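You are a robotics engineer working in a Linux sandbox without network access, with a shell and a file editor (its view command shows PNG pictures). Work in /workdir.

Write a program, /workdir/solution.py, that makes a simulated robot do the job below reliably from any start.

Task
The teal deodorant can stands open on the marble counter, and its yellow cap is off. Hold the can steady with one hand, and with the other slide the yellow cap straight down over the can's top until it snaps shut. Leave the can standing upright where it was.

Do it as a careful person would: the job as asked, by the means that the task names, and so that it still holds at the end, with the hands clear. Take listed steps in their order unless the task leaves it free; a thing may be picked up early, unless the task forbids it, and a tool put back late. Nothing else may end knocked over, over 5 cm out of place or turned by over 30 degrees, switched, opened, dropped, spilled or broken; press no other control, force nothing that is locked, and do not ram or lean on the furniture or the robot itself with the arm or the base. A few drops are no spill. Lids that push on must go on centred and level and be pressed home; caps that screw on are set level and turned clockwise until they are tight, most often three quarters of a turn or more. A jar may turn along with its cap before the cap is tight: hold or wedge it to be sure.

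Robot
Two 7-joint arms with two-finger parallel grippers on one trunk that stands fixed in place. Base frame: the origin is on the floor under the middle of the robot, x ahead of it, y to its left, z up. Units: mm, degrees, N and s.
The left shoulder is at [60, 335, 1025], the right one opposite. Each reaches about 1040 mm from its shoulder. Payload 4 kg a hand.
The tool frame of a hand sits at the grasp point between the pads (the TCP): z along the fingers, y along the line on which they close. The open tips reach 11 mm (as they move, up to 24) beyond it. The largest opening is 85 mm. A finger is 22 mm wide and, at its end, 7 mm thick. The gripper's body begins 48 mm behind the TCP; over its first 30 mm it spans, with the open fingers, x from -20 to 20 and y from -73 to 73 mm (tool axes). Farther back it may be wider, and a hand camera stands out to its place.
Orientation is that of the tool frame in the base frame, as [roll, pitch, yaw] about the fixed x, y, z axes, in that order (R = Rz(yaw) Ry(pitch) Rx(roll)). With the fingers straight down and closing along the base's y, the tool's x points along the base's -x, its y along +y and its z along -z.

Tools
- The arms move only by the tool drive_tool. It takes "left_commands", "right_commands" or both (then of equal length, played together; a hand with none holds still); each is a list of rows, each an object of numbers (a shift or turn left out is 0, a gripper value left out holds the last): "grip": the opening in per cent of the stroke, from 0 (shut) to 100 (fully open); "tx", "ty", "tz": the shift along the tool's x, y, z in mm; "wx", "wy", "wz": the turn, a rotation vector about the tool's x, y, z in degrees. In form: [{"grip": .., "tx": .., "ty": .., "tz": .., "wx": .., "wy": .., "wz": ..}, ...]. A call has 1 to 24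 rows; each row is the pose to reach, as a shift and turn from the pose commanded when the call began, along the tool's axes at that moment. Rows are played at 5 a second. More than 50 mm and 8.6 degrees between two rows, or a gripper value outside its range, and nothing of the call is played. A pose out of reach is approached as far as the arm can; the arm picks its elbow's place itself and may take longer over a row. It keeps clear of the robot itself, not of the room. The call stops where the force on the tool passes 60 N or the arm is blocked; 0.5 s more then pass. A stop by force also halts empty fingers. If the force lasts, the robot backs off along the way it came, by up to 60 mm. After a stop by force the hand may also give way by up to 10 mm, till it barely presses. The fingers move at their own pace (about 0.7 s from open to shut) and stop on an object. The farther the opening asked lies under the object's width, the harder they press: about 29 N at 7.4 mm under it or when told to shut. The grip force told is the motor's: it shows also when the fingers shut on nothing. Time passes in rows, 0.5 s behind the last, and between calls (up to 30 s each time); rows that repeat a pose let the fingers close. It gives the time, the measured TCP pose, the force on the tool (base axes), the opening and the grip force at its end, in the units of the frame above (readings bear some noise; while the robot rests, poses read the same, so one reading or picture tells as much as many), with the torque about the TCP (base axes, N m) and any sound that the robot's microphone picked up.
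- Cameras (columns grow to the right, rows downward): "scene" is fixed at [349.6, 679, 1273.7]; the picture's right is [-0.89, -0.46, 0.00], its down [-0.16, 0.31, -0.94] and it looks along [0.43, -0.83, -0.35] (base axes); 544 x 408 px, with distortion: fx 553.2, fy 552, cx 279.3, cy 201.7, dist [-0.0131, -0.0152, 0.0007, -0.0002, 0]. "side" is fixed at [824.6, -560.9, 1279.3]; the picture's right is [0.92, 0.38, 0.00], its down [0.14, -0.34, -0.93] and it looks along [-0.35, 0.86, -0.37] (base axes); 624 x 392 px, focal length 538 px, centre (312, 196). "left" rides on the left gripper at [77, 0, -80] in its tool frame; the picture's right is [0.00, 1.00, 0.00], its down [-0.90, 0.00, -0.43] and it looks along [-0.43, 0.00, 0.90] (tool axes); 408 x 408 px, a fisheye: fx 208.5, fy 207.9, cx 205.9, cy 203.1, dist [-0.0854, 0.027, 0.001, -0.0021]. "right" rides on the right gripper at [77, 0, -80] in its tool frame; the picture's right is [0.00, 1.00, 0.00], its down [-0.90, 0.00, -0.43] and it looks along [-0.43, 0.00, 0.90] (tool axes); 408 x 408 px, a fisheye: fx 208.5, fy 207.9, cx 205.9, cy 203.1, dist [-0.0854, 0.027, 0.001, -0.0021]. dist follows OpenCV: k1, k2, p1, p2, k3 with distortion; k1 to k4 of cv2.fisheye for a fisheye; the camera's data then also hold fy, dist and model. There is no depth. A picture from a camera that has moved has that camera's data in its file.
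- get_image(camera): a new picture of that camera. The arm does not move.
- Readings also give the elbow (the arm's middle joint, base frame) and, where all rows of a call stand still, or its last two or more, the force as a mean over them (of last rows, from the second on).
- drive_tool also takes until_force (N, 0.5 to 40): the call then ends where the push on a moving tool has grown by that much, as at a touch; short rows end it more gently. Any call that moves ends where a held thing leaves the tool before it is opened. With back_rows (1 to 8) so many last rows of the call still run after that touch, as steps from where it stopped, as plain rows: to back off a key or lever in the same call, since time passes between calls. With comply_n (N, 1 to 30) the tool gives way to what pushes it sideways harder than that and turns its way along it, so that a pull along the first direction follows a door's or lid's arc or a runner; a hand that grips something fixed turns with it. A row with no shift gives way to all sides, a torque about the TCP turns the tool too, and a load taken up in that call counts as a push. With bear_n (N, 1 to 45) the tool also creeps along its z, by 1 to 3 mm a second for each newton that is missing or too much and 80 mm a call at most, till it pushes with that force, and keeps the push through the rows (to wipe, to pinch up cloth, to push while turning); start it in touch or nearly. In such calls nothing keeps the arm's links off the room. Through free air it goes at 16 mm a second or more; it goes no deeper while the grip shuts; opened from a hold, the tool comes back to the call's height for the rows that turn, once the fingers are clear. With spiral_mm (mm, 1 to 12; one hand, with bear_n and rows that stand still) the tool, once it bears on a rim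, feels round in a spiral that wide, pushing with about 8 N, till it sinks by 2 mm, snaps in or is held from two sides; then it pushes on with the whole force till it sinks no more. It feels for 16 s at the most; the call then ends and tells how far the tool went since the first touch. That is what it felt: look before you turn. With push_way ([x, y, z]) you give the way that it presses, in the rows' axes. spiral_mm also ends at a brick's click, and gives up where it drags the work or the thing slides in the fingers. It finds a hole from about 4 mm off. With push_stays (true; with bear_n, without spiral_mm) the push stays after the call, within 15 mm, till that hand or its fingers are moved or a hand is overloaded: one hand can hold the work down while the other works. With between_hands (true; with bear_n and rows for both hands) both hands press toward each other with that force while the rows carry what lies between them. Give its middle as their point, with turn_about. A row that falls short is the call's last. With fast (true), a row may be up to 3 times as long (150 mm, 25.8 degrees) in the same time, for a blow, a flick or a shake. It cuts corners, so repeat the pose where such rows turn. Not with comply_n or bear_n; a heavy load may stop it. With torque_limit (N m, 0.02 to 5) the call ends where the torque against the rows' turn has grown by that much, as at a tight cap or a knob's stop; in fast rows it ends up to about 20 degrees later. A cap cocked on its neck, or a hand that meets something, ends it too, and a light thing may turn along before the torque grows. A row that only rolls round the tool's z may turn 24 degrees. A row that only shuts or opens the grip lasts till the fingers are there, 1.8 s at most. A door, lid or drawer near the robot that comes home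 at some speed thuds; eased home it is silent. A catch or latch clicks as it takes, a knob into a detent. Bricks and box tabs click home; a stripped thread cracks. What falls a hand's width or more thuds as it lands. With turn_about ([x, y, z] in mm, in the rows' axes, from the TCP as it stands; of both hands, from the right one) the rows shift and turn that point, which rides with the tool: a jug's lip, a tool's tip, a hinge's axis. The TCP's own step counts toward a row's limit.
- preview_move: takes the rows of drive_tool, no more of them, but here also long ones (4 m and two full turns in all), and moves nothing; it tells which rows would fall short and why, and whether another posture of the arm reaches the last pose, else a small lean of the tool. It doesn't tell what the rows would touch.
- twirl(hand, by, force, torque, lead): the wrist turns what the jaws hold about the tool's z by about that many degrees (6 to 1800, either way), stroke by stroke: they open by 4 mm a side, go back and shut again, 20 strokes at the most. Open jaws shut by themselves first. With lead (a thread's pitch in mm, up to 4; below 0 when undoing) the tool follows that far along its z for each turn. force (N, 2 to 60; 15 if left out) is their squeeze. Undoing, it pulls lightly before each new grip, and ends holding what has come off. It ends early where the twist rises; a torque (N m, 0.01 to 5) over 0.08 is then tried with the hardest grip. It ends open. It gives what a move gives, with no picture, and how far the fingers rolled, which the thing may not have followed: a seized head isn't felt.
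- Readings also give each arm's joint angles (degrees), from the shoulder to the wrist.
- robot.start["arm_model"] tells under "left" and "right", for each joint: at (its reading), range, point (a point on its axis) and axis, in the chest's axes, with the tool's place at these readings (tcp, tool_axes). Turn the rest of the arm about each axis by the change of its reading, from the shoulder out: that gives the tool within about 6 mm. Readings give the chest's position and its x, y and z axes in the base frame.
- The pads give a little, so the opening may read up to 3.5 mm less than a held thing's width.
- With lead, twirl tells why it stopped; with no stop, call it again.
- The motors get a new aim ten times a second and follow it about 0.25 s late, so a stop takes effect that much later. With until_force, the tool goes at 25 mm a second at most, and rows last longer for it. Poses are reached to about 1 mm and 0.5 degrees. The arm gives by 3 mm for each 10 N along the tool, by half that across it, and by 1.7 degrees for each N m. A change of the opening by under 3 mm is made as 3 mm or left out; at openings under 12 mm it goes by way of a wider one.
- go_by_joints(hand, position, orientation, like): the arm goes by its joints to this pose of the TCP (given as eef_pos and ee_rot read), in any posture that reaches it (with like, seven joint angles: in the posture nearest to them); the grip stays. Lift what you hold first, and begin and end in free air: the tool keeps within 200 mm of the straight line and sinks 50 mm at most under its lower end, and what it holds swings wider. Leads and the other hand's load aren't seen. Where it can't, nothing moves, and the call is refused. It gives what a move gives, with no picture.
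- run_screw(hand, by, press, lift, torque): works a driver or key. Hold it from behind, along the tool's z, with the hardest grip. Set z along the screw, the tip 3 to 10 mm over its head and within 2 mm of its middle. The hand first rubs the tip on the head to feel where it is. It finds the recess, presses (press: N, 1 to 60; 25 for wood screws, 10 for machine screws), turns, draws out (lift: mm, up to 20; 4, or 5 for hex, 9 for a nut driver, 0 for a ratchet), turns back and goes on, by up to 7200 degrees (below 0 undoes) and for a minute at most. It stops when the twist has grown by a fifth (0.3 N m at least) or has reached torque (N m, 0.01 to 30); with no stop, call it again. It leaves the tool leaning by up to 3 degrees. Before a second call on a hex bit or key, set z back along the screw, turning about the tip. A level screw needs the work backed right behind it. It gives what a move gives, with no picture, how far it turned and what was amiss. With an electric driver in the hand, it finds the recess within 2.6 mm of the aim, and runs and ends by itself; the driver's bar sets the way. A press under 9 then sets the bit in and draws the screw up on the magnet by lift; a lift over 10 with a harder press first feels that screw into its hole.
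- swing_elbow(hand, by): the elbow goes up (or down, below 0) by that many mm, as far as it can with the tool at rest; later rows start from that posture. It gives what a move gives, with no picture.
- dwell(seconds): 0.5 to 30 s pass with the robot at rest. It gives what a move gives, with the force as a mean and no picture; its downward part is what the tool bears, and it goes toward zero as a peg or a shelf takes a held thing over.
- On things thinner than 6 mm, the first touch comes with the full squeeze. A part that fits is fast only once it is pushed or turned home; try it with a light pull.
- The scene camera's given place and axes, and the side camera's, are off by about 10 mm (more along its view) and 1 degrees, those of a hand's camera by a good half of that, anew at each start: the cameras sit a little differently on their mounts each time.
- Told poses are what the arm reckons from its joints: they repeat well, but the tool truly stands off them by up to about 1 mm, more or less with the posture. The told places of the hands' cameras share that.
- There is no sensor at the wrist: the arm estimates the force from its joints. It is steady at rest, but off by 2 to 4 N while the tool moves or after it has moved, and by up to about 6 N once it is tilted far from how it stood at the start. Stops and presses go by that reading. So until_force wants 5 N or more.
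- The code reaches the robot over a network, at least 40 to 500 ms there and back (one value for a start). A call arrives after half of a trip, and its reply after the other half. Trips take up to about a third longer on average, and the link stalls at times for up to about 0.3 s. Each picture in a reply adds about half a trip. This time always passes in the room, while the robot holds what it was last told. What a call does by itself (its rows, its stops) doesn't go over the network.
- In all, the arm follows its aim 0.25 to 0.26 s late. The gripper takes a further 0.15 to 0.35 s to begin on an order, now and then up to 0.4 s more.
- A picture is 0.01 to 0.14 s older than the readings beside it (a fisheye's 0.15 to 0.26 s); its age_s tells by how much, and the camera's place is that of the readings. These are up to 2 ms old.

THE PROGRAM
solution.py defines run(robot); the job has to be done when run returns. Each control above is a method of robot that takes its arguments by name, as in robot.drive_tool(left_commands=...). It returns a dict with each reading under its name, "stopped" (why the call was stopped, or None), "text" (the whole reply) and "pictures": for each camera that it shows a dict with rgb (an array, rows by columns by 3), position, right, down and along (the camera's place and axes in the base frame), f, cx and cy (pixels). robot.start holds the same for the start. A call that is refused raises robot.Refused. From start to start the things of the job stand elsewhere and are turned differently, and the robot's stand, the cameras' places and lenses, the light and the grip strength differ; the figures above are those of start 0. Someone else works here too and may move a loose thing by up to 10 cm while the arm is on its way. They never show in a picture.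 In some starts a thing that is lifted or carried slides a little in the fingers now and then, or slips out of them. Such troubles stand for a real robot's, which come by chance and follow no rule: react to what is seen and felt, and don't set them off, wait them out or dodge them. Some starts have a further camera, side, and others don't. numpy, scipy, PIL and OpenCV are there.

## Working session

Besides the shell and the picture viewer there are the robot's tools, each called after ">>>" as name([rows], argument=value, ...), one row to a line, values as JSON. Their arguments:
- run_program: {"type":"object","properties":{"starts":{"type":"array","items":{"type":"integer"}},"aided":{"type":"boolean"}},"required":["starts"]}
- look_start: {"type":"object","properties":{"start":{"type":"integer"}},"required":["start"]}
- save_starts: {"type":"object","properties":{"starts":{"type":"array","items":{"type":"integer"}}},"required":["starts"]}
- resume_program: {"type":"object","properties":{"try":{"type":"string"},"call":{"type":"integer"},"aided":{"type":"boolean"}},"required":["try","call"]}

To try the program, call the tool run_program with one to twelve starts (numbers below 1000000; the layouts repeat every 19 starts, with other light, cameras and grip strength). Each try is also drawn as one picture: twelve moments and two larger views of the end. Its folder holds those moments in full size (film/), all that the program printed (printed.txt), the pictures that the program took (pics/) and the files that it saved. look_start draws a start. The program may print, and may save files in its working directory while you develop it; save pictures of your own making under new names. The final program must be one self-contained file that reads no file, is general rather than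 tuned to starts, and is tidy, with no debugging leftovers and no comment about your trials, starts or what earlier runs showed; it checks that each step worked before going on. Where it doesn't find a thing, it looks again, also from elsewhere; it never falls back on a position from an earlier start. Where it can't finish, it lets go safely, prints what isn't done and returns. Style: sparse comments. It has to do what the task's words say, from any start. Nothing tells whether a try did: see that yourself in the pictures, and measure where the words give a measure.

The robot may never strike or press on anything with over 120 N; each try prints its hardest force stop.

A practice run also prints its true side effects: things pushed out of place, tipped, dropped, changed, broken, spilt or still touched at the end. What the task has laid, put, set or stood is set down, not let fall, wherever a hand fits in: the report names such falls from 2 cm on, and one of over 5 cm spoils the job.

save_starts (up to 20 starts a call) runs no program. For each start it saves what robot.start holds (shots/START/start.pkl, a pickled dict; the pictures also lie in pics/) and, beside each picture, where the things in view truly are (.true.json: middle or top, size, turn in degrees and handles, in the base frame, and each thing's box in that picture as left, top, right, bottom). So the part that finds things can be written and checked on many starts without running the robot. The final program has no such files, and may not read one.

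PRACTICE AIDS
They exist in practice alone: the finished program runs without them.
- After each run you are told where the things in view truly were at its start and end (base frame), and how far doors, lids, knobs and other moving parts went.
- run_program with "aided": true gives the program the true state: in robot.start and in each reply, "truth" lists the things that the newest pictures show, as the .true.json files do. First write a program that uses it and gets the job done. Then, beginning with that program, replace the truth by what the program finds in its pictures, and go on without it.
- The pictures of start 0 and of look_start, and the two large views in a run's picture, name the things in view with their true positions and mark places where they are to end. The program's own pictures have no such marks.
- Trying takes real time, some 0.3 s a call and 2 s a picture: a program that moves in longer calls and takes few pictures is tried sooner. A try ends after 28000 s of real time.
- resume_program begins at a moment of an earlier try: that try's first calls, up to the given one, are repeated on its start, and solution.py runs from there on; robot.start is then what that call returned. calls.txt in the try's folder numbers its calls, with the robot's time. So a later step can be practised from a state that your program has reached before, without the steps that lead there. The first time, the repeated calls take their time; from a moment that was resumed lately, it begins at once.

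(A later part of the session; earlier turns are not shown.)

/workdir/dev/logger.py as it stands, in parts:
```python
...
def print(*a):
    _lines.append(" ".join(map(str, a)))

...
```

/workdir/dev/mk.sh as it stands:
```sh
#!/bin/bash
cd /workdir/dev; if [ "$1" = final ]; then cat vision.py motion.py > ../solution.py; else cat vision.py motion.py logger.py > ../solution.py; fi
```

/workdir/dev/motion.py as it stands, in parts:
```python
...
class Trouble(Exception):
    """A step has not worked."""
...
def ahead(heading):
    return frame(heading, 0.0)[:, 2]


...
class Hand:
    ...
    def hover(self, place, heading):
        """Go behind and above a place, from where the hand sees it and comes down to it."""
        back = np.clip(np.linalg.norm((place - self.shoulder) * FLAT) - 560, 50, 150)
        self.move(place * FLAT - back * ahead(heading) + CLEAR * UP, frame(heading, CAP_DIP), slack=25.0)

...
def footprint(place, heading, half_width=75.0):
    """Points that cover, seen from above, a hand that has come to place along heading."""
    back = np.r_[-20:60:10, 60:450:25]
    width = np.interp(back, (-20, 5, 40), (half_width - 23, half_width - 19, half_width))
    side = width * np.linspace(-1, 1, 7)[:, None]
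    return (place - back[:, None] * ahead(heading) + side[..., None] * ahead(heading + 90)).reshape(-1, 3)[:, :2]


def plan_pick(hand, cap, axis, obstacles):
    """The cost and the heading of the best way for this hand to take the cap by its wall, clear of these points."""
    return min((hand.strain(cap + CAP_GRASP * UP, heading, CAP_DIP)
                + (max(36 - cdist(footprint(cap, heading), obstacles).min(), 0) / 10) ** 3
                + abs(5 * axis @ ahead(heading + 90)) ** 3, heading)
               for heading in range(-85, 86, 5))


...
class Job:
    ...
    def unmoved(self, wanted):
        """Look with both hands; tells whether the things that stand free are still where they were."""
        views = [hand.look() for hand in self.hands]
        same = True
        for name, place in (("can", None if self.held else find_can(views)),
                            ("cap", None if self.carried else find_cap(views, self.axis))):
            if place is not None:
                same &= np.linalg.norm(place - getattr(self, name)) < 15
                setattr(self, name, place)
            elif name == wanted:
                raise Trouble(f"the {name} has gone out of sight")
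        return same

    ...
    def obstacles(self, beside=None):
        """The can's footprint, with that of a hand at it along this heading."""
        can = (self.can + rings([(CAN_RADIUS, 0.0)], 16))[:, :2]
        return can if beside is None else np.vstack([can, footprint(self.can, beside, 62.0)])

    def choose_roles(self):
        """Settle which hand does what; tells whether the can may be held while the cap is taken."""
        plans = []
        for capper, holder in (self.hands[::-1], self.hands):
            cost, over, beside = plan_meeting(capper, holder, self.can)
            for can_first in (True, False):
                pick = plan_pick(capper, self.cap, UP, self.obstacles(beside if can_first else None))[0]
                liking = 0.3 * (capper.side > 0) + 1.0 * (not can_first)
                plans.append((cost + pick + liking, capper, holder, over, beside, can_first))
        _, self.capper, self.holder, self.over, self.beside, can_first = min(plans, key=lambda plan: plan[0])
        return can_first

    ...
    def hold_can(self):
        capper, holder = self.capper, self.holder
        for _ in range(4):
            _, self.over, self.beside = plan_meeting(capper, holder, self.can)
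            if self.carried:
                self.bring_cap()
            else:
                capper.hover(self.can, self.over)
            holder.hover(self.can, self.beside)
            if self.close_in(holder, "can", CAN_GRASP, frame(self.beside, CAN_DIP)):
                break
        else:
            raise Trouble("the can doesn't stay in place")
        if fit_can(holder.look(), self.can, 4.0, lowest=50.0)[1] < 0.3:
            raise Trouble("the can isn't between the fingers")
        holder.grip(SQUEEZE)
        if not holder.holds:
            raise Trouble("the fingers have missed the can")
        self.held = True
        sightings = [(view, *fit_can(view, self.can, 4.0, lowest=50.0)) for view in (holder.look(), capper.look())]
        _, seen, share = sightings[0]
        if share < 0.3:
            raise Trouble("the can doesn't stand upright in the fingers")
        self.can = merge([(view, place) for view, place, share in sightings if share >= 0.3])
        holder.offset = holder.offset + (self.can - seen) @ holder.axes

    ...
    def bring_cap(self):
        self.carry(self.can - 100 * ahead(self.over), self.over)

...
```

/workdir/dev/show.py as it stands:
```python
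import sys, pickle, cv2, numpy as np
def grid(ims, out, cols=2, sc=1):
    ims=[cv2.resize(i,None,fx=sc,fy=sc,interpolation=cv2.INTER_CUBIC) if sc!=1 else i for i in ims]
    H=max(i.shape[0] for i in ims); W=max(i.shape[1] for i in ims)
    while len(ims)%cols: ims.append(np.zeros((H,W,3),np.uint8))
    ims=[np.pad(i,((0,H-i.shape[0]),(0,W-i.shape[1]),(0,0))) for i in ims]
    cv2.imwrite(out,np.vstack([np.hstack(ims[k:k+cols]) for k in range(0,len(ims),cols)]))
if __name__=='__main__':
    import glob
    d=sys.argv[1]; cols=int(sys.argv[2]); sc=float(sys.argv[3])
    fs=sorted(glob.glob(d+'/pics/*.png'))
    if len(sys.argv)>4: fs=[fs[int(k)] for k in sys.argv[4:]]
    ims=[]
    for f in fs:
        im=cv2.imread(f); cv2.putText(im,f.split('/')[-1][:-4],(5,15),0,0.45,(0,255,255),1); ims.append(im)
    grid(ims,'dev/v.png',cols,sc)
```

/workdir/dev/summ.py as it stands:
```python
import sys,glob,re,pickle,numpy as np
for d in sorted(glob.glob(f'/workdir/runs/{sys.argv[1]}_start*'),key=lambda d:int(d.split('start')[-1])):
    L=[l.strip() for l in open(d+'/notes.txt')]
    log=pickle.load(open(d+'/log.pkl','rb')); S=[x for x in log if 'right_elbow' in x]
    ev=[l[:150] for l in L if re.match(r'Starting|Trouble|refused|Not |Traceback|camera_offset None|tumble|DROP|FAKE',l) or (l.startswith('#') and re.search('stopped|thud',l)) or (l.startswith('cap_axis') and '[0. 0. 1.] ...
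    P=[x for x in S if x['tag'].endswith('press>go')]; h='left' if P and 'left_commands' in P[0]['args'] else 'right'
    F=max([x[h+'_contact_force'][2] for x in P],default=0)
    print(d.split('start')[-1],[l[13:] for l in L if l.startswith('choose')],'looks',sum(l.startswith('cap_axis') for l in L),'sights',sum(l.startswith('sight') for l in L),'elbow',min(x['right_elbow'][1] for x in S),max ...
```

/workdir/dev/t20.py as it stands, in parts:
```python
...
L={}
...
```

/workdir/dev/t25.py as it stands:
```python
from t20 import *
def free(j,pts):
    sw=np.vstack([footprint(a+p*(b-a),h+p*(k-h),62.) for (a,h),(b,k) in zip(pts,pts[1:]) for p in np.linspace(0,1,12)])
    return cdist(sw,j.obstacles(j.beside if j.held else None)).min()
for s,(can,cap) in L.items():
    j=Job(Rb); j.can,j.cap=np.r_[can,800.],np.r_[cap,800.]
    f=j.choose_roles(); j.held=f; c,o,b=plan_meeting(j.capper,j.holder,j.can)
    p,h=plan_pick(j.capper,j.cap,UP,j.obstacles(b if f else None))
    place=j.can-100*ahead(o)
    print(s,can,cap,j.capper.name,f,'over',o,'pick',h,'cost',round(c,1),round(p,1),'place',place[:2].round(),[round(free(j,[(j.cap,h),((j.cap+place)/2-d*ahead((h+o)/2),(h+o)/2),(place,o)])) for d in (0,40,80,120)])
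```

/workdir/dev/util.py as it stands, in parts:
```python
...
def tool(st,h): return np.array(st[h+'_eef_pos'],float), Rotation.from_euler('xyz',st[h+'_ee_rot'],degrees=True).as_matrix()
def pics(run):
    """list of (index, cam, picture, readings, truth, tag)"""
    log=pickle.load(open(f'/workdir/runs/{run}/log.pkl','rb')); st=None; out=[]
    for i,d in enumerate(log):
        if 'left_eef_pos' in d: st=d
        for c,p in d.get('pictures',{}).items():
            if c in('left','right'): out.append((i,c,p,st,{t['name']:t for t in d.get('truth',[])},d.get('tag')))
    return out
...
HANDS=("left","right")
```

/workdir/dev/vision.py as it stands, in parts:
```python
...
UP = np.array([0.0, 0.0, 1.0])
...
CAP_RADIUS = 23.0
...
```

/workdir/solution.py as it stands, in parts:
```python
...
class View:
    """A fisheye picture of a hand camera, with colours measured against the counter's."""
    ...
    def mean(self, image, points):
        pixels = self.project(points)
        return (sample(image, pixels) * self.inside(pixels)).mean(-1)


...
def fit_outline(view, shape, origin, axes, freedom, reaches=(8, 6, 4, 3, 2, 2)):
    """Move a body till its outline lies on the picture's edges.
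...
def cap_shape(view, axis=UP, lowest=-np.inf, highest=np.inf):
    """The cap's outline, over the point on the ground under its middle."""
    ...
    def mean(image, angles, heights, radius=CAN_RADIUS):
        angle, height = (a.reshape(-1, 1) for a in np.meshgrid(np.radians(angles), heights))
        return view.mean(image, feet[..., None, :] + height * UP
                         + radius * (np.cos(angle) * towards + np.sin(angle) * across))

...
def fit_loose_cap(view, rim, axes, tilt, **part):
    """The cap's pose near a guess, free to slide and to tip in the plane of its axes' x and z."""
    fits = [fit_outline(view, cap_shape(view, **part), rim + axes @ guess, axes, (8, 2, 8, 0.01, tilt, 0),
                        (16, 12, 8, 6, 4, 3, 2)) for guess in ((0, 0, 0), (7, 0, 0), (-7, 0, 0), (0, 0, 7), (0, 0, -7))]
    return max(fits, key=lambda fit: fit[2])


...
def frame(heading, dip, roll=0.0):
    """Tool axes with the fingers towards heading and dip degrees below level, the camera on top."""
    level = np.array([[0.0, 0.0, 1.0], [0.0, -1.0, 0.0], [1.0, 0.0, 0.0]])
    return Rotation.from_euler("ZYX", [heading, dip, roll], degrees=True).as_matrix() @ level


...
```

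View /workdir/dev/v.png

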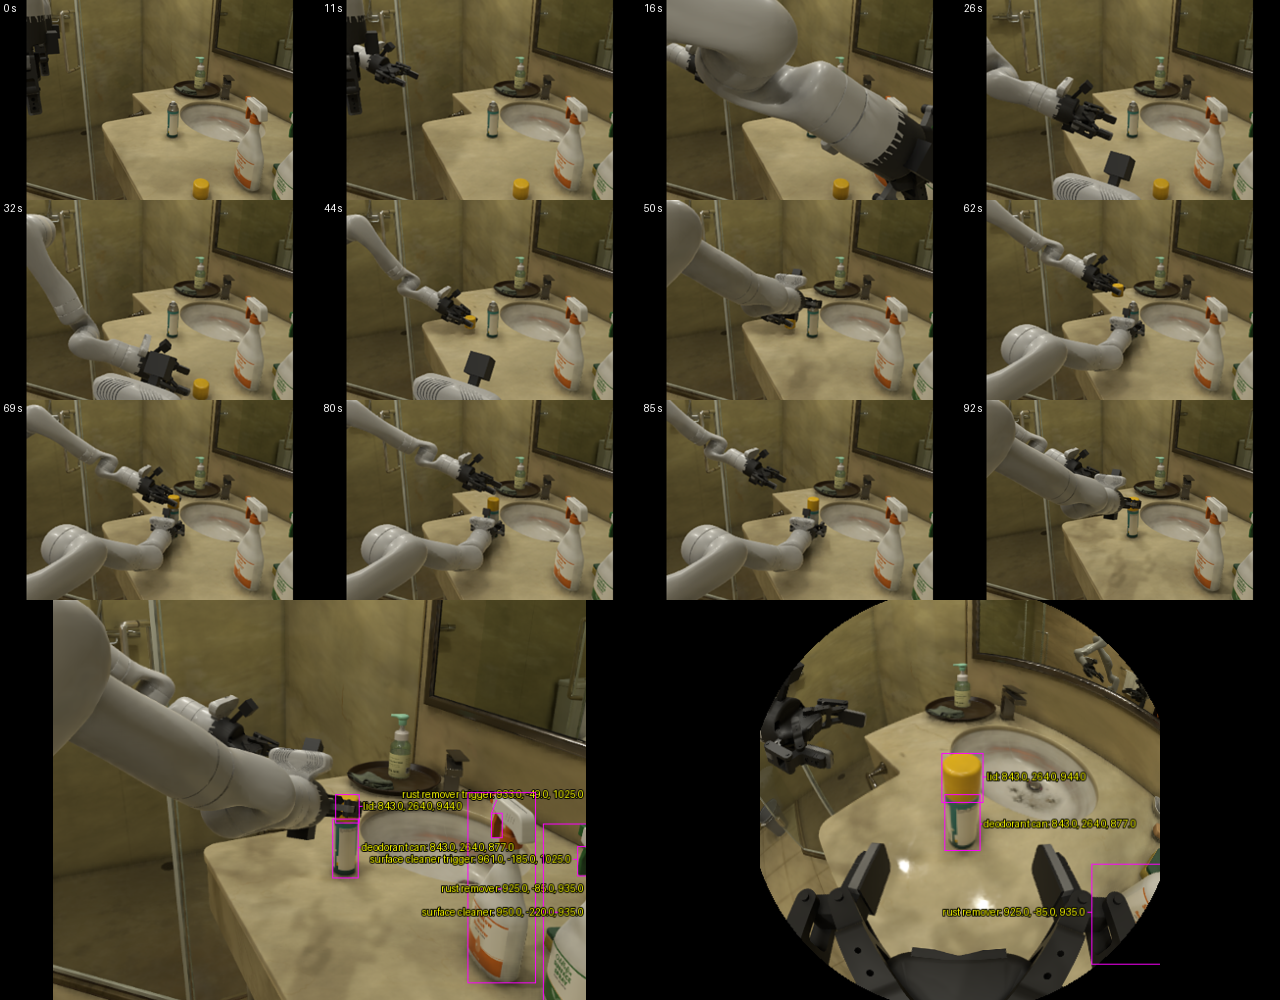

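```bash
cd /workdir/dev; python3 - <<'E'
s=open('motion.py').read()
s=s.replace('''same &= np.linalg.norm(place - getattr(self, name)) < 15''','''same &= np.linalg.norm(place - getattr(self, name)) < (15 if name == wanted else 30)''')
s=s.replace('''                self.bring_cap()
            else:
                capper.hover(self.can, self.over)
''','''                self.bring_cap()
            elif cdist(footprint(self.can, self.beside, 62.0), [self.cap[:2]]).min() < CAP_RADIUS + 10:
                raise Trouble("the cap stands in the way to the can")
            else:
                capper.hover(self.can, self.over)
''')
open('motion.py','w').write(s)
E
./mk.sh final; cat > t26.py <<'E'
from t20 import *
def two(a):
    s,k=a
    rng=np.random.default_rng(1000*s+k)
    can=np.r_[L[s][0],800.]; cap=can+rng.uniform(52,200)*ahead(rng.uniform(0,360))
    j=Job(Rb); j.can,j.cap=can,cap
    f=j.choose_roles()
    return f, cdist(footprint(can,j.beside,62.),[cap[:2]]).min(), np.linalg.norm(can-cap), plan_pick(j.capper,cap,UP,j.obstacles(j.beside if f else None))[0],plan_pick(j.capper,cap,UP,j.obstacles())[0]
R=np.array(Pool(2).map(two,[(s,k) for s in L for k in range(40)]))
np.set_printoptions(precision=1,suppress=True)
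print(len(R),R[:,0].sum()); print(R[(R[:,0]>0)&((R[:,1]<36)|(R[:,3]>14))])
E
OMP_NUM_THREADS=1 python3 t26.py
```

```text
760 376.0
[[  1.  134.6 178.   15.   14.3]
 [  1.   89.2 118.   21.6  21.6]
 [  1.  151.4 194.4  15.   15. ]
 [  1.   55.3  96.   34.5  34.1]
 [  1.  132.  168.1  43.7  42.9]
 [  1.   94.  117.2  14.7  14.7]
 [  1.   92.  129.1  21.3  20.7]
 [  1.   90.1 113.6  15.   14.7]]
```

```bash
cd /workdir/dev; python3 - <<'E'
s=open('motion.py').read()
s=s.replace('''                liking = 0.3 * (capper.side > 0) + 1.0 * (not can_first)
                plans.append((cost + pick + liking, capper, holder, over, beside, can_first))
''','''                total = cost + 0.3 * (capper.side > 0) + (1.25 * pick if can_first else pick + 1)
                plans.append((total, capper, holder, over, beside, can_first))
''')
open('motion.py','w').write(s)
E
./mk.sh final; OMP_NUM_THREADS=1 python3 t26.py; python3 t25.py | cut -d' ' -f1,6,7 | tr '\n' ';'; ./mk.sh
```

```text
760 342.0
[]
0 right True;1 left False;2 right True;3 right True;4 right True;5 right True;6 right True;7 right True;8 right True;9 right True;10 right True;11 right True;12 left False;13 right True;14 right True;15 right True;16 left False;17 left False;18 right True;
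```

>>> run_program(starts=[1003,2117,3350,4421,5009,6783,7140,8265,9532,10111,20456,31007])

```text
start 1003: the program ran to its end; ended at 97 s after 71 calls; force stops 0; side effects: none; picture: runs/019_start1003/film.png
truly, at the start (base frame, mm): deodorant can middle [824.0, 162.0, 877.0], turned 98.0 degrees
truly, at the end (base frame, mm): deodorant can middle [824.0, 162.0, 877.0], turned 98.0 degrees; lid middle [824.0, 162.0, 944.0], turned -55.0 degrees; rust remover trigger middle [933.0, -49.0, 1025.0], turned to -0.0 degrees (shut 0.0, open 20.0); rust remover middle [925.0, -85.0, 935.0], turned -102.0 degrees; surface cleaner trigger middle [961.0, -185.0, 1025.0], turned to -0.0 degrees (shut 0.0, open 20.0); surface cleaner middle [950.0, -220.0, 935.0], turned -108.0 degrees; sponge middle [1070.0, -130.0, 816.0]
truly, parts that move: basin downlight switch turns from -5 (shut) to 5 (open) degrees: 5 at the start, 5 to 5 on the way, 5 at the end; room lights switch turns from -5 (shut) to 5 (open) degrees: 5 at the start, 5 to 5 on the way, 5 at the end; surface cleaner trigger turns from 0 (shut) to 20 (open) degrees: -0 at the start, -0 to -0 on the way, -0 at the end; glass cleaner trigger turns from 0 (shut) to 20 (open) degrees: -0 at the start, -0 to -0 on the way, -0 at the end; rust remover trigger turns from 0 (shut) to 20 (open) degrees: -0 at the start, -0 to -0 on the way, -0 at the end
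Done: the cap has snapped shut.

start 2117: the program ran to its end; ended at 142 s after 112 calls; force stops 0; side effects: none; picture: runs/019_start2117/film.png
truly, at the start (base frame, mm): deodorant can middle [688.0, 46.0, 877.0], turned 50.0 degrees; lid middle [760.0, -130.0, 821.0], turned -90.0 degrees
truly, at the end (base frame, mm): deodorant can middle [689.0, 47.0, 877.0], turned 52.0 degrees; lid middle [689.0, 47.0, 944.0], turned -37.0 degrees; rust remover trigger middle [933.0, -99.0, 1025.0], turned to -0.0 degrees (shut 0.0, open 20.0); rust remover middle [925.0, -135.0, 935.0], turned -102.0 degrees; surface cleaner trigger middle [961.0, -235.0, 1025.0], turned to -0.0 degrees (shut 0.0, open 20.0); surface cleaner middle [950.0, -270.0, 935.0], turned -108.0 degrees
truly, parts that move: surface cleaner trigger turns from 0 (shut) to 20 (open) degrees: -0 at the start, -0 to -0 on the way, -0 at the end; room lights switch turns from -5 (shut) to 5 (open) degrees: 5 at the start, 5 to 5 on the way, 5 at the end; glass cleaner trigger turns from 0 (shut) to 20 (open) degrees: -0 at the start, -0 to -0 on the way, -0 at the end; rust remover trigger turns from 0 (shut) to 20 (open) degrees: -0 at the start, -0 to -0 on the way, -0 at the end; top drawer unit drawer slides from 0 (shut) to 333 (open) mm: 0 at the start, 0 to 0 on the way, 0 at the end; second drawer unit drawer slides from 0 (shut) to 333 (open) mm: 0 at the start, 0 to 0 on the way, 0 at the end
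Done: the cap has snapped shut.

start 3350: the program ran to its end; ended at 86 s after 68 calls; force stops 0; side effects: none; picture: runs/019_start3350/film.png
truly, at the start (base frame, mm): deodorant can middle [794.0, 57.0, 877.0], turned 140.0 degrees
truly, at the end (base frame, mm): deodorant can middle [794.0, 57.0, 877.0], turned 140.0 degrees; lid middle [794.0, 57.0, 944.0], turned -57.0 degrees; rust remover trigger middle [933.0, -99.0, 1025.0], turned to -0.0 degrees (shut 0.0, open 20.0); rust remover middle [925.0, -135.0, 935.0], turned -102.0 degrees; surface cleaner trigger middle [961.0, -235.0, 1025.0], turned to -0.0 degrees (shut 0.0, open 20.0); surface cleaner middle [950.0, -270.0, 935.0], turned -108.0 degrees; glass cleaner trigger middle [969.0, -379.0, 1025.0], turned to -0.0 degrees (shut 0.0, open 20.0); sponge middle [1070.0, -180.0, 816.0]; top drawer unit drawer middle [782.0, -313.0, 657.0], slid to 0.0 (shut 0.0, open 333.0)
truly, parts that move: glass cleaner trigger turns from 0 (shut) to 20 (open) degrees: -0 at the start, -0 to -0 on the way, -0 at the end; surface cleaner trigger turns from 0 (shut) to 20 (open) degrees: -0 at the start, -0 to -0 on the way, -0 at the end; basin downlight switch turns from -5 (shut) to 5 (open) degrees: 5 at the start, 5 to 5 on the way, 5 at the end; room lights switch turns from -5 (shut) to 5 (open) degrees: 5 at the start, 5 to 5 on the way, 5 at the end; rust remover trigger turns from 0 (shut) to 20 (open) degrees: -0 at the start, -0 to -0 on the way, -0 at the end; top drawer unit drawer slides from 0 (shut) to 333 (open) mm: 0 at the start, 0 to 0 on the way, 0 at the end; second drawer unit drawer slides from 0 (shut) to 333 (open) mm: 0 at the start, 0 to 0 on the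 way, 0 at the end
Done: the cap has snapped shut.

start 4421: the program ran to its end; ended at 164 s after 120 calls; force stops 0; side effects: none; picture: runs/019_start4421/film.png
truly, at the start (base frame, mm): deodorant can middle [595.0, 301.0, 877.0], turned 78.0 degrees; lid middle [710.0, -30.0, 821.0], turned -90.0 degrees; rust remover trigger middle [883.0, 1.0, 1025.0], turned to -0.0 degrees (shut 0.0, open 20.0)
truly, at the end (base frame, mm): deodorant can middle [596.0, 302.0, 877.0], turned 79.0 degrees; lid middle [596.0, 302.0, 944.0], turned -45.0 degrees; rust remover trigger middle [883.0, 1.0, 1025.0], turned to -0.0 degrees (shut 0.0, open 20.0); rust remover middle [875.0, -35.0, 935.0], turned -102.0 degrees
truly, parts that move: rust remover trigger turns from 0 (shut) to 20 (open) degrees: -0 at the start, -0 to -0 on the way, -0 at the end; basin downlight switch turns from -5 (shut) to 5 (open) degrees: 5 at the start, 5 to 5 on the way, 5 at the end; glass cleaner trigger turns from 0 (shut) to 20 (open) degrees: -0 at the start, -0 to -0 on the way, -0 at the end; room lights switch turns from -5 (shut) to 5 (open) degrees: 5 at the start, 5 to 5 on the way, 5 at the end; surface cleaner trigger turns from 0 (shut) to 20 (open) degrees: -0 at the start, -0 to -0 on the way, -0 at the end; top drawer unit drawer slides from 0 (shut) to 333 (open) mm: 0 at the start, 0 to 0 on the way, 0 at the end
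Done: the cap has snapped shut.

start 5009: the program ran to its end; ended at 115 s after 75 calls; force stops 0; side effects: none; picture: runs/019_start5009/film.png
truly, at the start (base frame, mm): deodorant can middle [833.0, -86.0, 877.0], turned -40.0 degrees; lid middle [760.0, -30.0, 821.0], turned -90.0 degrees
truly, at the end (base frame, mm): deodorant can middle [833.0, -86.0, 877.0], turned -41.0 degrees; lid middle [833.0, -86.0, 944.0], turned -116.0 degrees; rust remover trigger middle [933.0, 1.0, 1025.0], turned to -0.0 degrees (shut 0.0, open 20.0); rust remover middle [925.0, -35.0, 935.0], turned -102.0 degrees; surface cleaner trigger middle [961.0, -135.0, 1025.0], turned to -0.0 degrees (shut 0.0, open 20.0); surface cleaner middle [950.0, -170.0, 935.0], turned -108.0 degrees; glass cleaner trigger middle [969.0, -279.0, 1025.0], turned to -0.0 degrees (shut 0.0, open 20.0); glass cleaner middle [950.0, -310.0, 935.0], turned -122.0 degrees; top drawer unit drawer middle [782.0, -213.0, 657.0], slid to 0.0 (shut 0.0, open 333.0); sponge middle [1070.0, -80.0, 816.0]; toothbrush middle [1090.0, -270.0, 808.0], turned -82.0 degrees
truly, parts that move: basin downlight switch turns from -5 (shut) to 5 (open) degrees: 5 at the start, 5 to 5 on the way, 5 at the end; room lights switch turns from -5 (shut) to 5 (open) degrees: 5 at the start, 5 to 5 on the way, 5 at the end; glass cleaner trigger turns from 0 (shut) to 20 (open) degrees: -0 at the start, -0 to -0 on the way, -0 at the end; surface cleaner trigger turns from 0 (shut) to 20 (open) degrees: -0 at the start, -0 to -0 on the way, -0 at the end; rust remover trigger turns from 0 (shut) to 20 (open) degrees: -0 at the start, -0 to -0 on the way, -0 at the end; top drawer unit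 drawer slides from 0 (shut) to 333 (open) mm: 0 at the start, 0 to 0 on the way, 0 at the end; second drawer unit drawer slides from 0 (shut) to 333 (open) mm: 0 at the start, 0 to 0 on the way, 0 at the end
Done: the cap has snapped shut.

start 6783: the program ran to its end; ended at 88 s after 72 calls; force stops 0; side effects: none; picture: runs/019_start6783/film.png
truly, at the start (base frame, mm): deodorant can middle [733.0, 214.0, 877.0], turned -165.0 degrees; lid middle [710.0, -80.0, 821.0], turned -90.0 degrees; rust remover trigger middle [883.0, -49.0, 1025.0], turned to -0.0 degrees (shut 0.0, open 20.0)
truly, at the end (base frame, mm): deodorant can middle [733.0, 214.0, 877.0], turned -165.0 degrees; lid middle [733.0, 214.0, 944.0], turned -56.0 degrees; rust remover trigger middle [883.0, -49.0, 1025.0], turned to -0.0 degrees (shut 0.0, open 20.0); rust remover middle [875.0, -85.0, 935.0], turned -102.0 degrees; surface cleaner trigger middle [911.0, -185.0, 1025.0], turned to -0.0 degrees (shut 0.0, open 20.0); surface cleaner middle [900.0, -220.0, 935.0], turned -108.0 degrees
truly, parts that move: rust remover trigger turns from 0 (shut) to 20 (open) degrees: -0 at the start, -0 to -0 on the way, -0 at the end; surface cleaner trigger turns from 0 (shut) to 20 (open) degrees: -0 at the start, -0 to -0 on the way, -0 at the end; room lights switch turns from -5 (shut) to 5 (open) degrees: 5 at the start, 5 to 5 on the way, 5 at the end; glass cleaner trigger turns from 0 (shut) to 20 (open) degrees: -0 at the start, -0 to -0 on the way, -0 at the end; left towel ring turns from 0 (shut) to 90 (open) degrees: 0 at the start, 0 to 0 on the way, 0 at the end
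Done: the cap has snapped shut.

start 7140: the program ran to its end; ended at 110 s after 69 calls; force stops 0; side effects: none; picture: runs/019_start7140/film.png
truly, at the start (base frame, mm): deodorant can middle [824.0, 162.0, 877.0], turned 97.0 degrees; lid middle [760.0, -80.0, 821.0], turned -90.0 degrees
truly, at the end (base frame, mm): deodorant can middle [825.0, 162.0, 877.0], turned 98.0 degrees; lid middle [825.0, 162.0, 944.0], turned -65.0 degrees; rust remover trigger middle [933.0, -49.0, 1025.0], turned to -0.0 degrees (shut 0.0, open 20.0); rust remover middle [925.0, -85.0, 935.0], turned -102.0 degrees; surface cleaner trigger middle [961.0, -185.0, 1025.0], turned to -0.0 degrees (shut 0.0, open 20.0); surface cleaner middle [950.0, -220.0, 935.0], turned -108.0 degrees; sponge middle [1070.0, -130.0, 816.0]
truly, parts that move: glass cleaner trigger turns from 0 (shut) to 20 (open) degrees: -0 at the start, -0 to -0 on the way, -0 at the end; basin downlight switch turns from -5 (shut) to 5 (open) degrees: 5 at the start, 5 to 5 on the way, 5 at the end; room lights switch turns from -5 (shut) to 5 (open) degrees: 5 at the start, 5 to 5 on the way, 5 at the end; surface cleaner trigger turns from 0 (shut) to 20 (open) degrees: -0 at the start, -0 to -0 on the way, -0 at the end; rust remover trigger turns from 0 (shut) to 20 (open) degrees: -0 at the start, -0 to -0 on the way, -0 at the end; top drawer unit drawer slides from 0 (shut) to 333 (open) mm: 0 at the start, 0 to 0 on the way, 0 at the end; second drawer unit drawer slides from 0 (shut) to 333 (open) mm: 0 at the start, 0 to 0 on the way, 0 at the end
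Done: the cap has snapped shut.

start 8265: the program ran to its end; ended at 97 s after 72 calls; force stops 0; side effects: none; picture: runs/019_start8265/film.png
truly, at the start (base frame, mm): deodorant can middle [733.0, 214.0, 877.0], turned -165.0 degrees; lid middle [710.0, -80.0, 821.0], turned -90.0 degrees; rust remover trigger middle [883.0, -49.0, 1025.0], turned to -0.0 degrees (shut 0.0, open 20.0)
truly, at the end (base frame, mm): deodorant can middle [734.0, 214.0, 877.0], turned -165.0 degrees; lid middle [734.0, 214.0, 944.0], turned -56.0 degrees; rust remover trigger middle [883.0, -49.0, 1025.0], turned to -0.0 degrees (shut 0.0, open 20.0); rust remover middle [875.0, -85.0, 935.0], turned -102.0 degrees; surface cleaner trigger middle [911.0, -185.0, 1025.0], turned to -0.0 degrees (shut 0.0, open 20.0); surface cleaner middle [900.0, -220.0, 935.0], turned -108.0 degrees
truly, parts that move: rust remover trigger turns from 0 (shut) to 20 (open) degrees: -0 at the start, -0 to -0 on the way, -0 at the end; glass cleaner trigger turns from 0 (shut) to 20 (open) degrees: -0 at the start, -0 to -0 on the way, -0 at the end; basin downlight switch turns from -5 (shut) to 5 (open) degrees: 5 at the start, 5 to 5 on the way, 5 at the end; room lights switch turns from -5 (shut) to 5 (open) degrees: 5 at the start, 5 to 5 on the way, 5 at the end; surface cleaner trigger turns from 0 (shut) to 20 (open) degrees: -0 at the start, -0 to -0 on the way, -0 at the end; left towel ring turns from 0 (shut) to 90 (open) degrees: 0 at the start, 0 to 0 on the way, 0 at the end
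Done: the cap has snapped shut.

start 9532: the program ran to its end; ended at 99 s after 73 calls; force stops 0; side effects: none; picture: runs/019_start9532/film.png
truly, at the start (base frame, mm): deodorant can middle [595.0, 301.0, 877.0], turned 78.0 degrees
truly, at the end (base frame, mm): deodorant can middle [595.0, 301.0, 877.0], turned 78.0 degrees; lid middle [595.0, 301.0, 944.0], turned -55.0 degrees; rust remover trigger middle [883.0, 1.0, 1025.0], turned to -0.0 degrees (shut 0.0, open 20.0); rust remover middle [875.0, -35.0, 935.0], turned -102.0 degrees
truly, parts that move: glass cleaner trigger turns from 0 (shut) to 20 (open) degrees: -0 at the start, -0 to -0 on the way, -0 at the end; surface cleaner trigger turns from 0 (shut) to 20 (open) degrees: -0 at the start, -0 to -0 on the way, -0 at the end; room lights switch turns from -5 (shut) to 5 (open) degrees: 5 at the start, 5 to 5 on the way, 5 at the end; basin downlight switch turns from -5 (shut) to 5 (open) degrees: 5 at the start, 5 to 5 on the way, 5 at the end; rust remover trigger turns from 0 (shut) to 20 (open) degrees: -0 at the start, -0 to -0 on the way, -0 at the end; top drawer unit drawer slides from 0 (shut) to 333 (open) mm: 0 at the start, 0 to 0 on the way, 0 at the end; second drawer unit drawer slides from 0 (shut) to 333 (open) mm: 0 at the start, 0 to 0 on the way, 0 at the end
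Done: the cap has snapped shut.

start 10111: the program ran to its end; ended at 99 s after 72 calls; force stops 0; side effects: none; picture: runs/019_start10111/film.png
truly, at the start (base frame, mm): deodorant can middle [799.0, 169.0, 877.0], turned -11.0 degrees
truly, at the end (base frame, mm): deodorant can middle [800.0, 169.0, 877.0], turned -11.0 degrees; lid middle [800.0, 169.0, 944.0], turned -59.0 degrees; rust remover trigger middle [983.0, -49.0, 1025.0], turned to -0.0 degrees (shut 0.0, open 20.0); rust remover middle [975.0, -85.0, 935.0], turned -102.0 degrees; surface cleaner middle [1000.0, -220.0, 935.0], turned -108.0 degrees
truly, parts that move: room lights switch turns from -5 (shut) to 5 (open) degrees: 5 at the start, 5 to 5 on the way, 5 at the end; basin downlight switch turns from -5 (shut) to 5 (open) degrees: 5 at the start, 5 to 5 on the way, 5 at the end; surface cleaner trigger turns from 0 (shut) to 20 (open) degrees: -0 at the start, -0 to -0 on the way, -0 at the end; rust remover trigger turns from 0 (shut) to 20 (open) degrees: -0 at the start, -0 to -0 on the way, -0 at the end; glass cleaner trigger turns from 0 (shut) to 20 (open) degrees: -0 at the start, -0 to -0 on the way, -0 at the end
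Done: the cap has snapped shut.

start 20456: the program ran to its end; ended at 108 s after 74 calls; force stops 0; side effects: none; picture: runs/019_start20456/film.png
truly, at the start (base frame, mm): deodorant can middle [833.0, -86.0, 877.0], turned -40.0 degrees
truly, at the end (base frame, mm): deodorant can middle [833.0, -87.0, 877.0], turned -40.0 degrees; lid middle [833.0, -87.0, 944.0], turned -116.0 degrees; rust remover trigger middle [933.0, 1.0, 1025.0], turned to -0.0 degrees (shut 0.0, open 20.0); rust remover middle [925.0, -35.0, 935.0], turned -102.0 degrees; surface cleaner trigger middle [961.0, -135.0, 1025.0], turned to -0.0 degrees (shut 0.0, open 20.0); surface cleaner middle [950.0, -170.0, 935.0], turned -108.0 degrees; glass cleaner trigger middle [969.0, -279.0, 1025.0], turned to -0.0 degrees (shut 0.0, open 20.0); glass cleaner middle [950.0, -310.0, 935.0], turned -122.0 degrees; top drawer unit drawer middle [782.0, -213.0, 657.0], slid to 0.0 (shut 0.0, open 333.0); sponge middle [1070.0, -80.0, 816.0]; toothbrush middle [1090.0, -270.0, 808.0], turned -82.0 degrees
truly, parts that move: room lights switch turns from -5 (shut) to 5 (open) degrees: 5 at the start, 5 to 5 on the way, 5 at the end; glass cleaner trigger turns from 0 (shut) to 20 (open) degrees: -0 at the start, -0 to -0 on the way, -0 at the end; surface cleaner trigger turns from 0 (shut) to 20 (open) degrees: -0 at the start, -0 to -0 on the way, -0 at the end; basin downlight switch turns from -5 (shut) to 5 (open) degrees: 5 at the start, 5 to 5 on the way, 5 at the end; rust remover trigger turns from 0 (shut) to 20 (open) degrees: -0 at the start, -0 to -0 on the way, -0 at the end; top drawer unit drawer slides from 0 (shut) to 333 (open) mm: 0 at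 the start, 0 to 0 on the way, 0 at the end; second drawer unit drawer slides from 0 (shut) to 333 (open) mm: 0 at the start, 0 to 0 on the way, 0 at the end
Done: the cap has snapped shut.

start 31007: the program ran to its end; ended at 85 s after 70 calls; force stops 0; side effects: none; picture: runs/019_start31007/film.png
truly, at the start (base frame, mm): deodorant can middle [832.0, 167.0, 877.0], turned 82.0 degrees
truly, at the end (base frame, mm): deodorant can middle [832.0, 167.0, 877.0], turned 83.0 degrees; lid middle [832.0, 167.0, 944.0], turned -59.0 degrees; rust remover trigger middle [933.0, -99.0, 1025.0], turned to -0.0 degrees (shut 0.0, open 20.0); rust remover middle [925.0, -135.0, 935.0], turned -102.0 degrees; surface cleaner trigger middle [961.0, -235.0, 1025.0], turned to -0.0 degrees (shut 0.0, open 20.0); surface cleaner middle [950.0, -270.0, 935.0], turned -108.0 degrees
truly, parts that move: surface cleaner trigger turns from 0 (shut) to 20 (open) degrees: -0 at the start, -0 to -0 on the way, -0 at the end; rust remover trigger turns from 0 (shut) to 20 (open) degrees: -0 at the start, -0 to -0 on the way, -0 at the end; glass cleaner trigger turns from 0 (shut) to 20 (open) degrees: -0 at the start, -0 to -0 on the way, -0 at the end; left towel ring turns from 0 (shut) to 90 (open) degrees: 0 at the start, 0 to 0 on the way, 0 at the end; top drawer unit drawer slides from 0 (shut) to 333 (open) mm: 0 at the start, 0 to 0 on the way, 0 at the end
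Done: the cap has snapped shut.
```

```bash
cd /workdir/dev; python3 summ.py 019; for s in 5009 20456 6783; do echo $s; grep -E "^find_c|^sight|^cap_axis" ../runs/019_start$s/notes.txt | cut -c1-40 | sed 's/ 800. \]//; s/find_//' | tr '\n' ';'; echo; done
```

```text
1003 ['right True'] looks 1 sights 4 elbow -423.1 492.1 press 7 6.6 
2117 ['right True', 'right True'] looks 2 sights 4 elbow -422.9 433.9 press 6 8.7  
      #39 drive_tool cap_can>bring_cap>carry>move>go 56.6 stopped in row 7 (right hand): the held thing left the tool; the commanded pose is now the measure 
      Starting over: the right hand was stopped in row 7 (right hand): the held thing left the tool; the commanded pose is now the measured one.
3350 ['right True'] looks 1 sights 4 elbow -425.2 423.9 press 6 13.0 
4421 ['right True', 'right True'] looks 2 sights 5 elbow -424.1 638.1 press 7 11.4  
      #40 drive_tool cap_can>bring_cap>carry>move>go 64.1 stopped in row 9 (right hand): the held thing left the tool; the commanded pose is now the measure 
      Starting over: the right hand was stopped in row 9 (right hand): the held thing left the tool; the commanded pose is now the measured one.
5009 ['left False'] looks 1 sights 6 elbow -425.1 426.0 press 7 9.8 
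6783 ['right True'] looks 1 sights 5 elbow -424.0 521.0 press 7 10.0 
7140 ['right True'] looks 1 sights 4 elbow -425.0 501.2 press 7 10.4 
8265 ['right True'] looks 1 sights 4 elbow -424.1 524.1 press 7 11.9 
9532 ['right True'] looks 1 sights 5 elbow -424.9 617.0 press 7 16.0 
10111 ['right True'] looks 1 sights 5 elbow -424.2 485.0 press 7 18.6 
20456 ['left False'] looks 1 sights 6 elbow -426.0 427.1 press 7 11.9 
31007 ['right True'] looks 1 sights 4 elbow -424.0 502.0 press 7 8.2 
5009
cap_axis [0. 0. 1.] True;can [832.4 -84.1;cap [759.1 -28.1;can [831.9 -84.9;cap [758.8 -29.5;can [832.7 -85. ;cap [759.3 -29.8;can [832.7 -85.5;cap [759.9 -30. ;can [832.1 -84.7;can [831.7 -84.1;can [831.6 -83.7;sight_cap [ -0.9   0.7 168.7] 0.83;sight_cap [  0.3   1.8 158.6] 0.51;sight_cap [ -0.1  -0.3 130.6] 2.08;sight_cap [ -5.    4.4 126.5] 0.89;sight_cap [  3.2  -4.1 127.2] 3.48;sight_cap [  1.4  -1.  126.5] 0.38;
20456
cap_axis [0. 0. 1.] True;can [836.7 -82. ;cap [762.7 -26.1;can [834.1 -84.5;cap [761.1 -28.4;can [833.4 -86. ;cap [760.4 -30.4;can [833.7 -86.3;cap [760.6 -30.5;can [833.6 -85.7;can [833.4 -85.4;can [833.5 -85.6;sight_cap [ -1.6   1.3 168.3] 0.96;sight_cap [  0.7  -0.2 157.5] 0.19;sight_cap [  0.2  -1.  129.9] 6.27;sight_cap [  0.2   0.6 132.8] 5.76;sight_cap [ -0.5  -0.  131.6] 0.29;sight_cap [  0.   -0.2 127.1] 0.28;
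6783
cap_axis [0. 0. 1.] True;can [729.4 214.2;cap [708.  -78.8;can [731.4 215.2;cap [710.3 -84.5;can [731.8 214.2;cap [710.9 -87.8;can [732.6 214.8;cap [711.3 -86.3;cap [709.1 -79.2;cap [709.4 -79.7;cap [709.2 -80. ;sight_cap [  1.2   2.6 168.6] 0.91;sight_cap [ -0.4   0.1 170. ] 1.01;sight_cap [ -0.4   0.5 158.6] 1.48;sight_cap [  0.3  -0.7 130.9] 0.50;sight_cap [  0.    0.3 126.6] 0.49;
```

```bash
cd /workdir/dev; ./mk.sh final; cat > t27.py <<'E'
import sys; sys.path.insert(0,'/workdir')
from solution import *
from util import *
import re
np.set_printoptions(precision=1,suppress=True)
rows=[]
for run in sys.argv[1:]:
    N=open(f'/workdir/runs/{run}/notes.txt').read().splitlines()
    print(*[l for l in N if l.startswith('fit_loose')][-8:],sep='\n')
    ims=[]
    for i,c,p,st,tr,tag in pics(run):
        if tag.endswith('sight_cap>look'):
            o='left' if c=='right' else 'right'
            print(i,st[o+'_eef_pos'],st[o+'_contact_force'],st[c+'_contact_force'])
            ims.append(cv2.resize(p['rgb'][20:220,105:305,::-1],(260,260),interpolation=cv2.INTER_CUBIC))
    rows.append(np.hstack(ims[-4:]))
cv2.imwrite('v.png',np.vstack(rows))
E
python3 t27.py 019_start5009 019_start20456
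```

```text
fit_loose_cap [833.1 -86.  933.5] [ 0.1 -0.  57.3] 1.00
fit_loose_cap [832.7 -83.4 930.6] [ 1.3 -1.6 57.3] 0.55
fit_loose_cap [832.2 -84.8 929.2] [-0.1 -0.2 57.3] 0.99
fit_loose_cap [826.9 -79.5 926.5] [ 0.5 -0.8 57.3] 0.50
fit_loose_cap [835.3 -88.  929.3] [ 0.4  0.1 57.3] 0.99
fit_loose_cap [835.8 -87.4 927.2] [-1.9  2.9 57.2] 0.60
fit_loose_cap [834.6 -86.1 928.3] [-0.2  0.  57.3] 1.00
fit_loose_cap [833.9 -84.4 926.5] [-0.3  0.2 57.3] 0.78
43 [832.5, -84.3, 995.7] [-0.7, -0.7, -2.8] [1.8, 1.1, -0.2]
46 [833.1, -83.9, 985.9] [1.2, -0.5, -4.3] [2.0, 1.0, 0.0]
49 [832.8, -86.2, 959.2] [0.2, -0.5, -3.2] [1.9, 0.9, -0.1]
52 [832.1, -85.0, 954.5] [0.7, -2.3, -3.1] [1.7, 0.8, 0.0]
55 [835.3, -88.4, 954.8] [-3.0, 2.0, -3.6] [4.1, -1.0, -2.0]
58 [834.1, -86.2, 954.2] [0.5, -0.3, -3.3] [2.6, 2.0, -0.6]
fit_loose_cap [833.8 -86.9 932.4] [ 0.   0.1 57.3] 1.00
fit_loose_cap [832.7 -87.5 929.9] [-3.9  4.9 57. ] 0.60
fit_loose_cap [836.5 -88.5 932.6] [-0.  -0.5 57.3] 0.94
fit_loose_cap [832.5 -86.1 932.8] [ 3.4 -4.6 57. ] 0.75
fit_loose_cap [833.6 -86.4 932.3] [ 0.2  0.2 57.3] 0.99
fit_loose_cap [831.8 -86.7 931.6] [ 0.3  0.1 57.3] 0.85
fit_loose_cap [834.3 -86.8 927.7] [-0.1 -0.2 57.3] 1.00
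fit_loose_cap [832.5 -86.8 927.1] [-0.3 -0.  57.3] 0.71
42 [832.7, -86.2, 996.1] [-0.8, -0.2, -1.3] [-0.6, 2.8, -0.7]
45 [834.7, -87.1, 987.0] [-0.2, -1.5, -1.0] [-1.0, 2.6, -0.6]
48 [833.7, -86.5, 960.1] [0.1, 0.4, 0.4] [-0.8, 2.5, -0.7]
51 [836.0, -87.7, 961.6] [0.2, -1.7, 0.1] [-0.4, 2.8, -0.7]
54 [833.6, -85.8, 959.7] [1.6, -0.9, -0.2] [-0.9, 2.5, -0.5]
57 [834.0, -86.5, 955.0] [1.7, -0.6, -0.1] [-0.8, 2.1, -0.8]
```

View /workdir/dev/v.png

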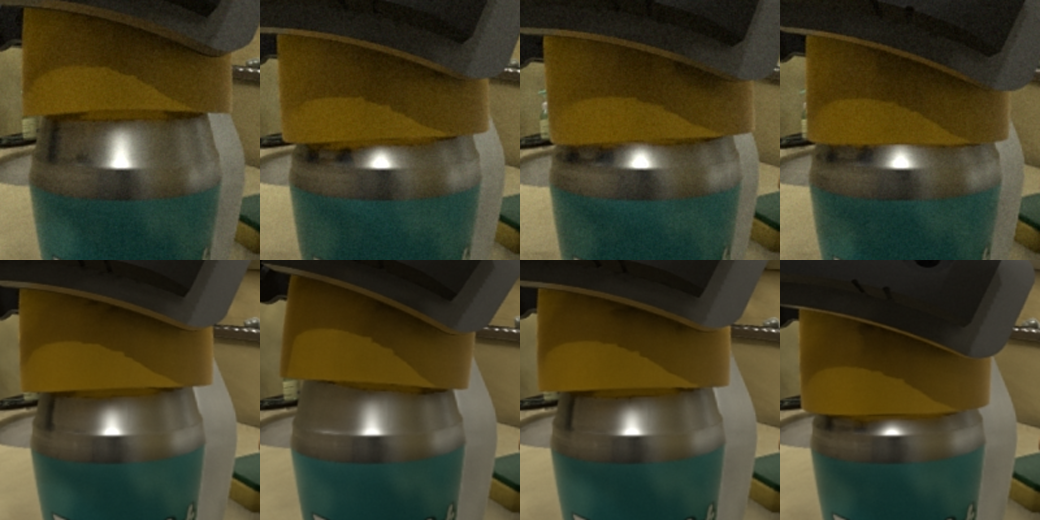

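```bash
cd /workdir/dev; cat > t28.py <<'E'
import sys; sys.path.insert(0,'/workdir')
from solution import *
from util import *
import re,os
from multiprocessing import Pool
np.set_printoptions(precision=2,suppress=True,linewidth=200)
MODES={'wide':None,'n8':((2.5,1,2.5,.01,.04,0),(8,6,4,3,2)),'n6':((1.5,1,1.5,.01,.025,0),(6,4,3,2)),'n6b':((1.,1,1.,.01,.015,0),(6,4,3,2)),'n4':((1.5,1,1.5,.01,.025,0),(4,3,2,2))}
def work(d):
    run=d.split('/')[-1]; P=pics(run)
    notes=open(d+'/notes.txt').read()
    if 'Starting over' in notes: return []
    offs=re.findall(r'(?:camera_offset|camera) \[([^\]]*)\]',notes)
    if len(offs)<2: return []
    offs=dict(zip(HANDS,[np.array(o.split(),float) for o in offs]))
    white={c:View(p).white for i,c,p,st,T,tag in P if 'calibrate' in tag}
    R=[];car=None
    for i,c,p,st,T,tag in P:
        if tag.endswith('sight_cap>look'):
            o='left' if c=='right' else 'right'; q,A=tool(st,o)
            v=View(p,tool(st,c)[1]@offs[c],white[c])
            if car is None or q[2]>980:
                if car is None:
                    F=frame(0,22.); car=((-27*UP)@F,F.T)
                f,fa,sh=fit_loose_cap(v,q+A@car[0],A@car[1],.15,highest=16.)
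                car=((f-q)@A,A.T@fa); continue
            g,ga=q+A@car[0],A@car[1]; r=[]
            for m,par in MODES.items():
                f,fa,sh=fit_loose_cap(v,g,ga,.15,highest=16.) if par is None else fit_outline(v,cap_shape(v,highest=16.),g,ga,*par)
                r.append([*((f-g)@ga),np.degrees(Rotation.from_matrix(ga.T@fa).as_rotvec()[1]),sh])
            R.append((run,i,q[2],np.array(r)))
    return R
if __name__=='__main__':
    R=sum(Pool(2).map(work,sorted(glob.glob('/workdir/runs/01[0189]_start*'))),[])
    X=np.array([r[3] for r in R]); print(len(X))
    for k,m in enumerate(MODES): print(m.ljust(6),'mean',X[:,k,:4].mean(0),'sd',X[:,k,:4].std(0),'max',np.abs(X[:,k,:4]).max(0),'share',np.percentile(X[:,k,4],[0,3,10,50]))
    for r in R:
        if np.abs(r[3][:,[0,2]]).max()>2.5 or np.abs(r[3][:,3]).max()>3: print(r[0],r[1],r[2],*[x[[0,2,3,4]].round(1) for x in r[3]])
E
OMP_NUM_THREADS=1 python3 t28.py
```

```text
108
wide   mean [ 0.02 -0.22 -0.11 -0.05] sd [0.66 0.65 0.58 1.3 ] max [3.37 2.11 2.78 6.55] share [0.48 0.54 0.64 0.86]
n8     mean [ 0.03 -0.14 -0.08  0.  ] sd [0.61 0.43 0.46 0.65] max [2.89 1.56 1.72 2.56] share [0.44 0.54 0.6  0.86]
n6     mean [ 0.1  -0.12 -0.08 -0.05] sd [0.34 0.41 0.43 0.4 ] max [1.36 1.24 1.16 1.75] share [0.3  0.37 0.59 0.87]
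n6b    mean [ 0.09 -0.11 -0.1  -0.04] sd [0.3  0.41 0.41 0.25] max [0.9  1.28 1.12 0.88] share [0.18 0.38 0.57 0.86]
n4     mean [ 0.1  -0.11 -0.1  -0.06] sd [0.31 0.41 0.42 0.35] max [0.92 1.24 1.16 1.24] share [0.18 0.37 0.58 0.86]
011_start35 55 971.6 [-0.1  2.8  6.6  0.5] [-0.1  0.3  0.1  0.4] [-0.1  0.3  0.   0.4] [-0.1  0.3  0.   0.4] [-0.1  0.3  0.1  0.4]
011_start36 53 970.5 [-2.4  1.1  1.4  0.6] [-2.6  0.8  2.1  0.6] [-1.4  0.9  0.9  0.4] [-0.4  0.9  0.1  0.3] [-0.7  1.   0.3  0.3]
011_start36 56 970.3 [-3.4  0.3  2.6  0.6] [-2.4  0.2  2.   0.5] [-0.2  0.1  0.5  0.4] [-0.2  0.1  0.3  0.4] [-0.2  0.1  0.5  0.4]
011_start36 59 961.2 [-2.9  0.6  2.6  0.7] [-2.9  0.6  2.6  0.7] [-0.   0.5  1.7  0.3] [ 0.1 -0.4  0.1  0.2] [-0.  -0.4  0.1  0.2]
011_start39 58 953.8 [ 1.4 -0.4 -3.3  0.6] [ 1.2 -0.2 -2.3  0.7] [ 1.   0.3 -0.7  0.9] [ 0.9  0.2 -0.5  0.9] [ 0.9  0.2 -0.6  0.9]
019_start20456 48 960.1 [ 0.7 -0.5 -5.6  0.6] [ 0.2 -0.   1.1  0.6] [ 0.3 -0.1  0.5  0.6] [ 0.3 -0.2  0.1  0.5] [ 0.3 -0.1  0.5  0.6]
019_start20456 54 959.7 [ 1.1 -0.2 -5.9  0.6] [0.5 0.1 0.8 0.5] [0.5 0.  0.3 0.5] [0.5 0.  0.1 0.5] [0.5 0.  0.2 0.5]
019_start5009 52 954.5 [ 0.1 -1.3 -3.8  0.5] [ 0.2  0.1 -0.7  0.6] [ 0.1  0.1 -0.6  0.6] [ 0.1  0.1 -0.5  0.6] [ 0.2  0.1 -0.6  0.6]
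```

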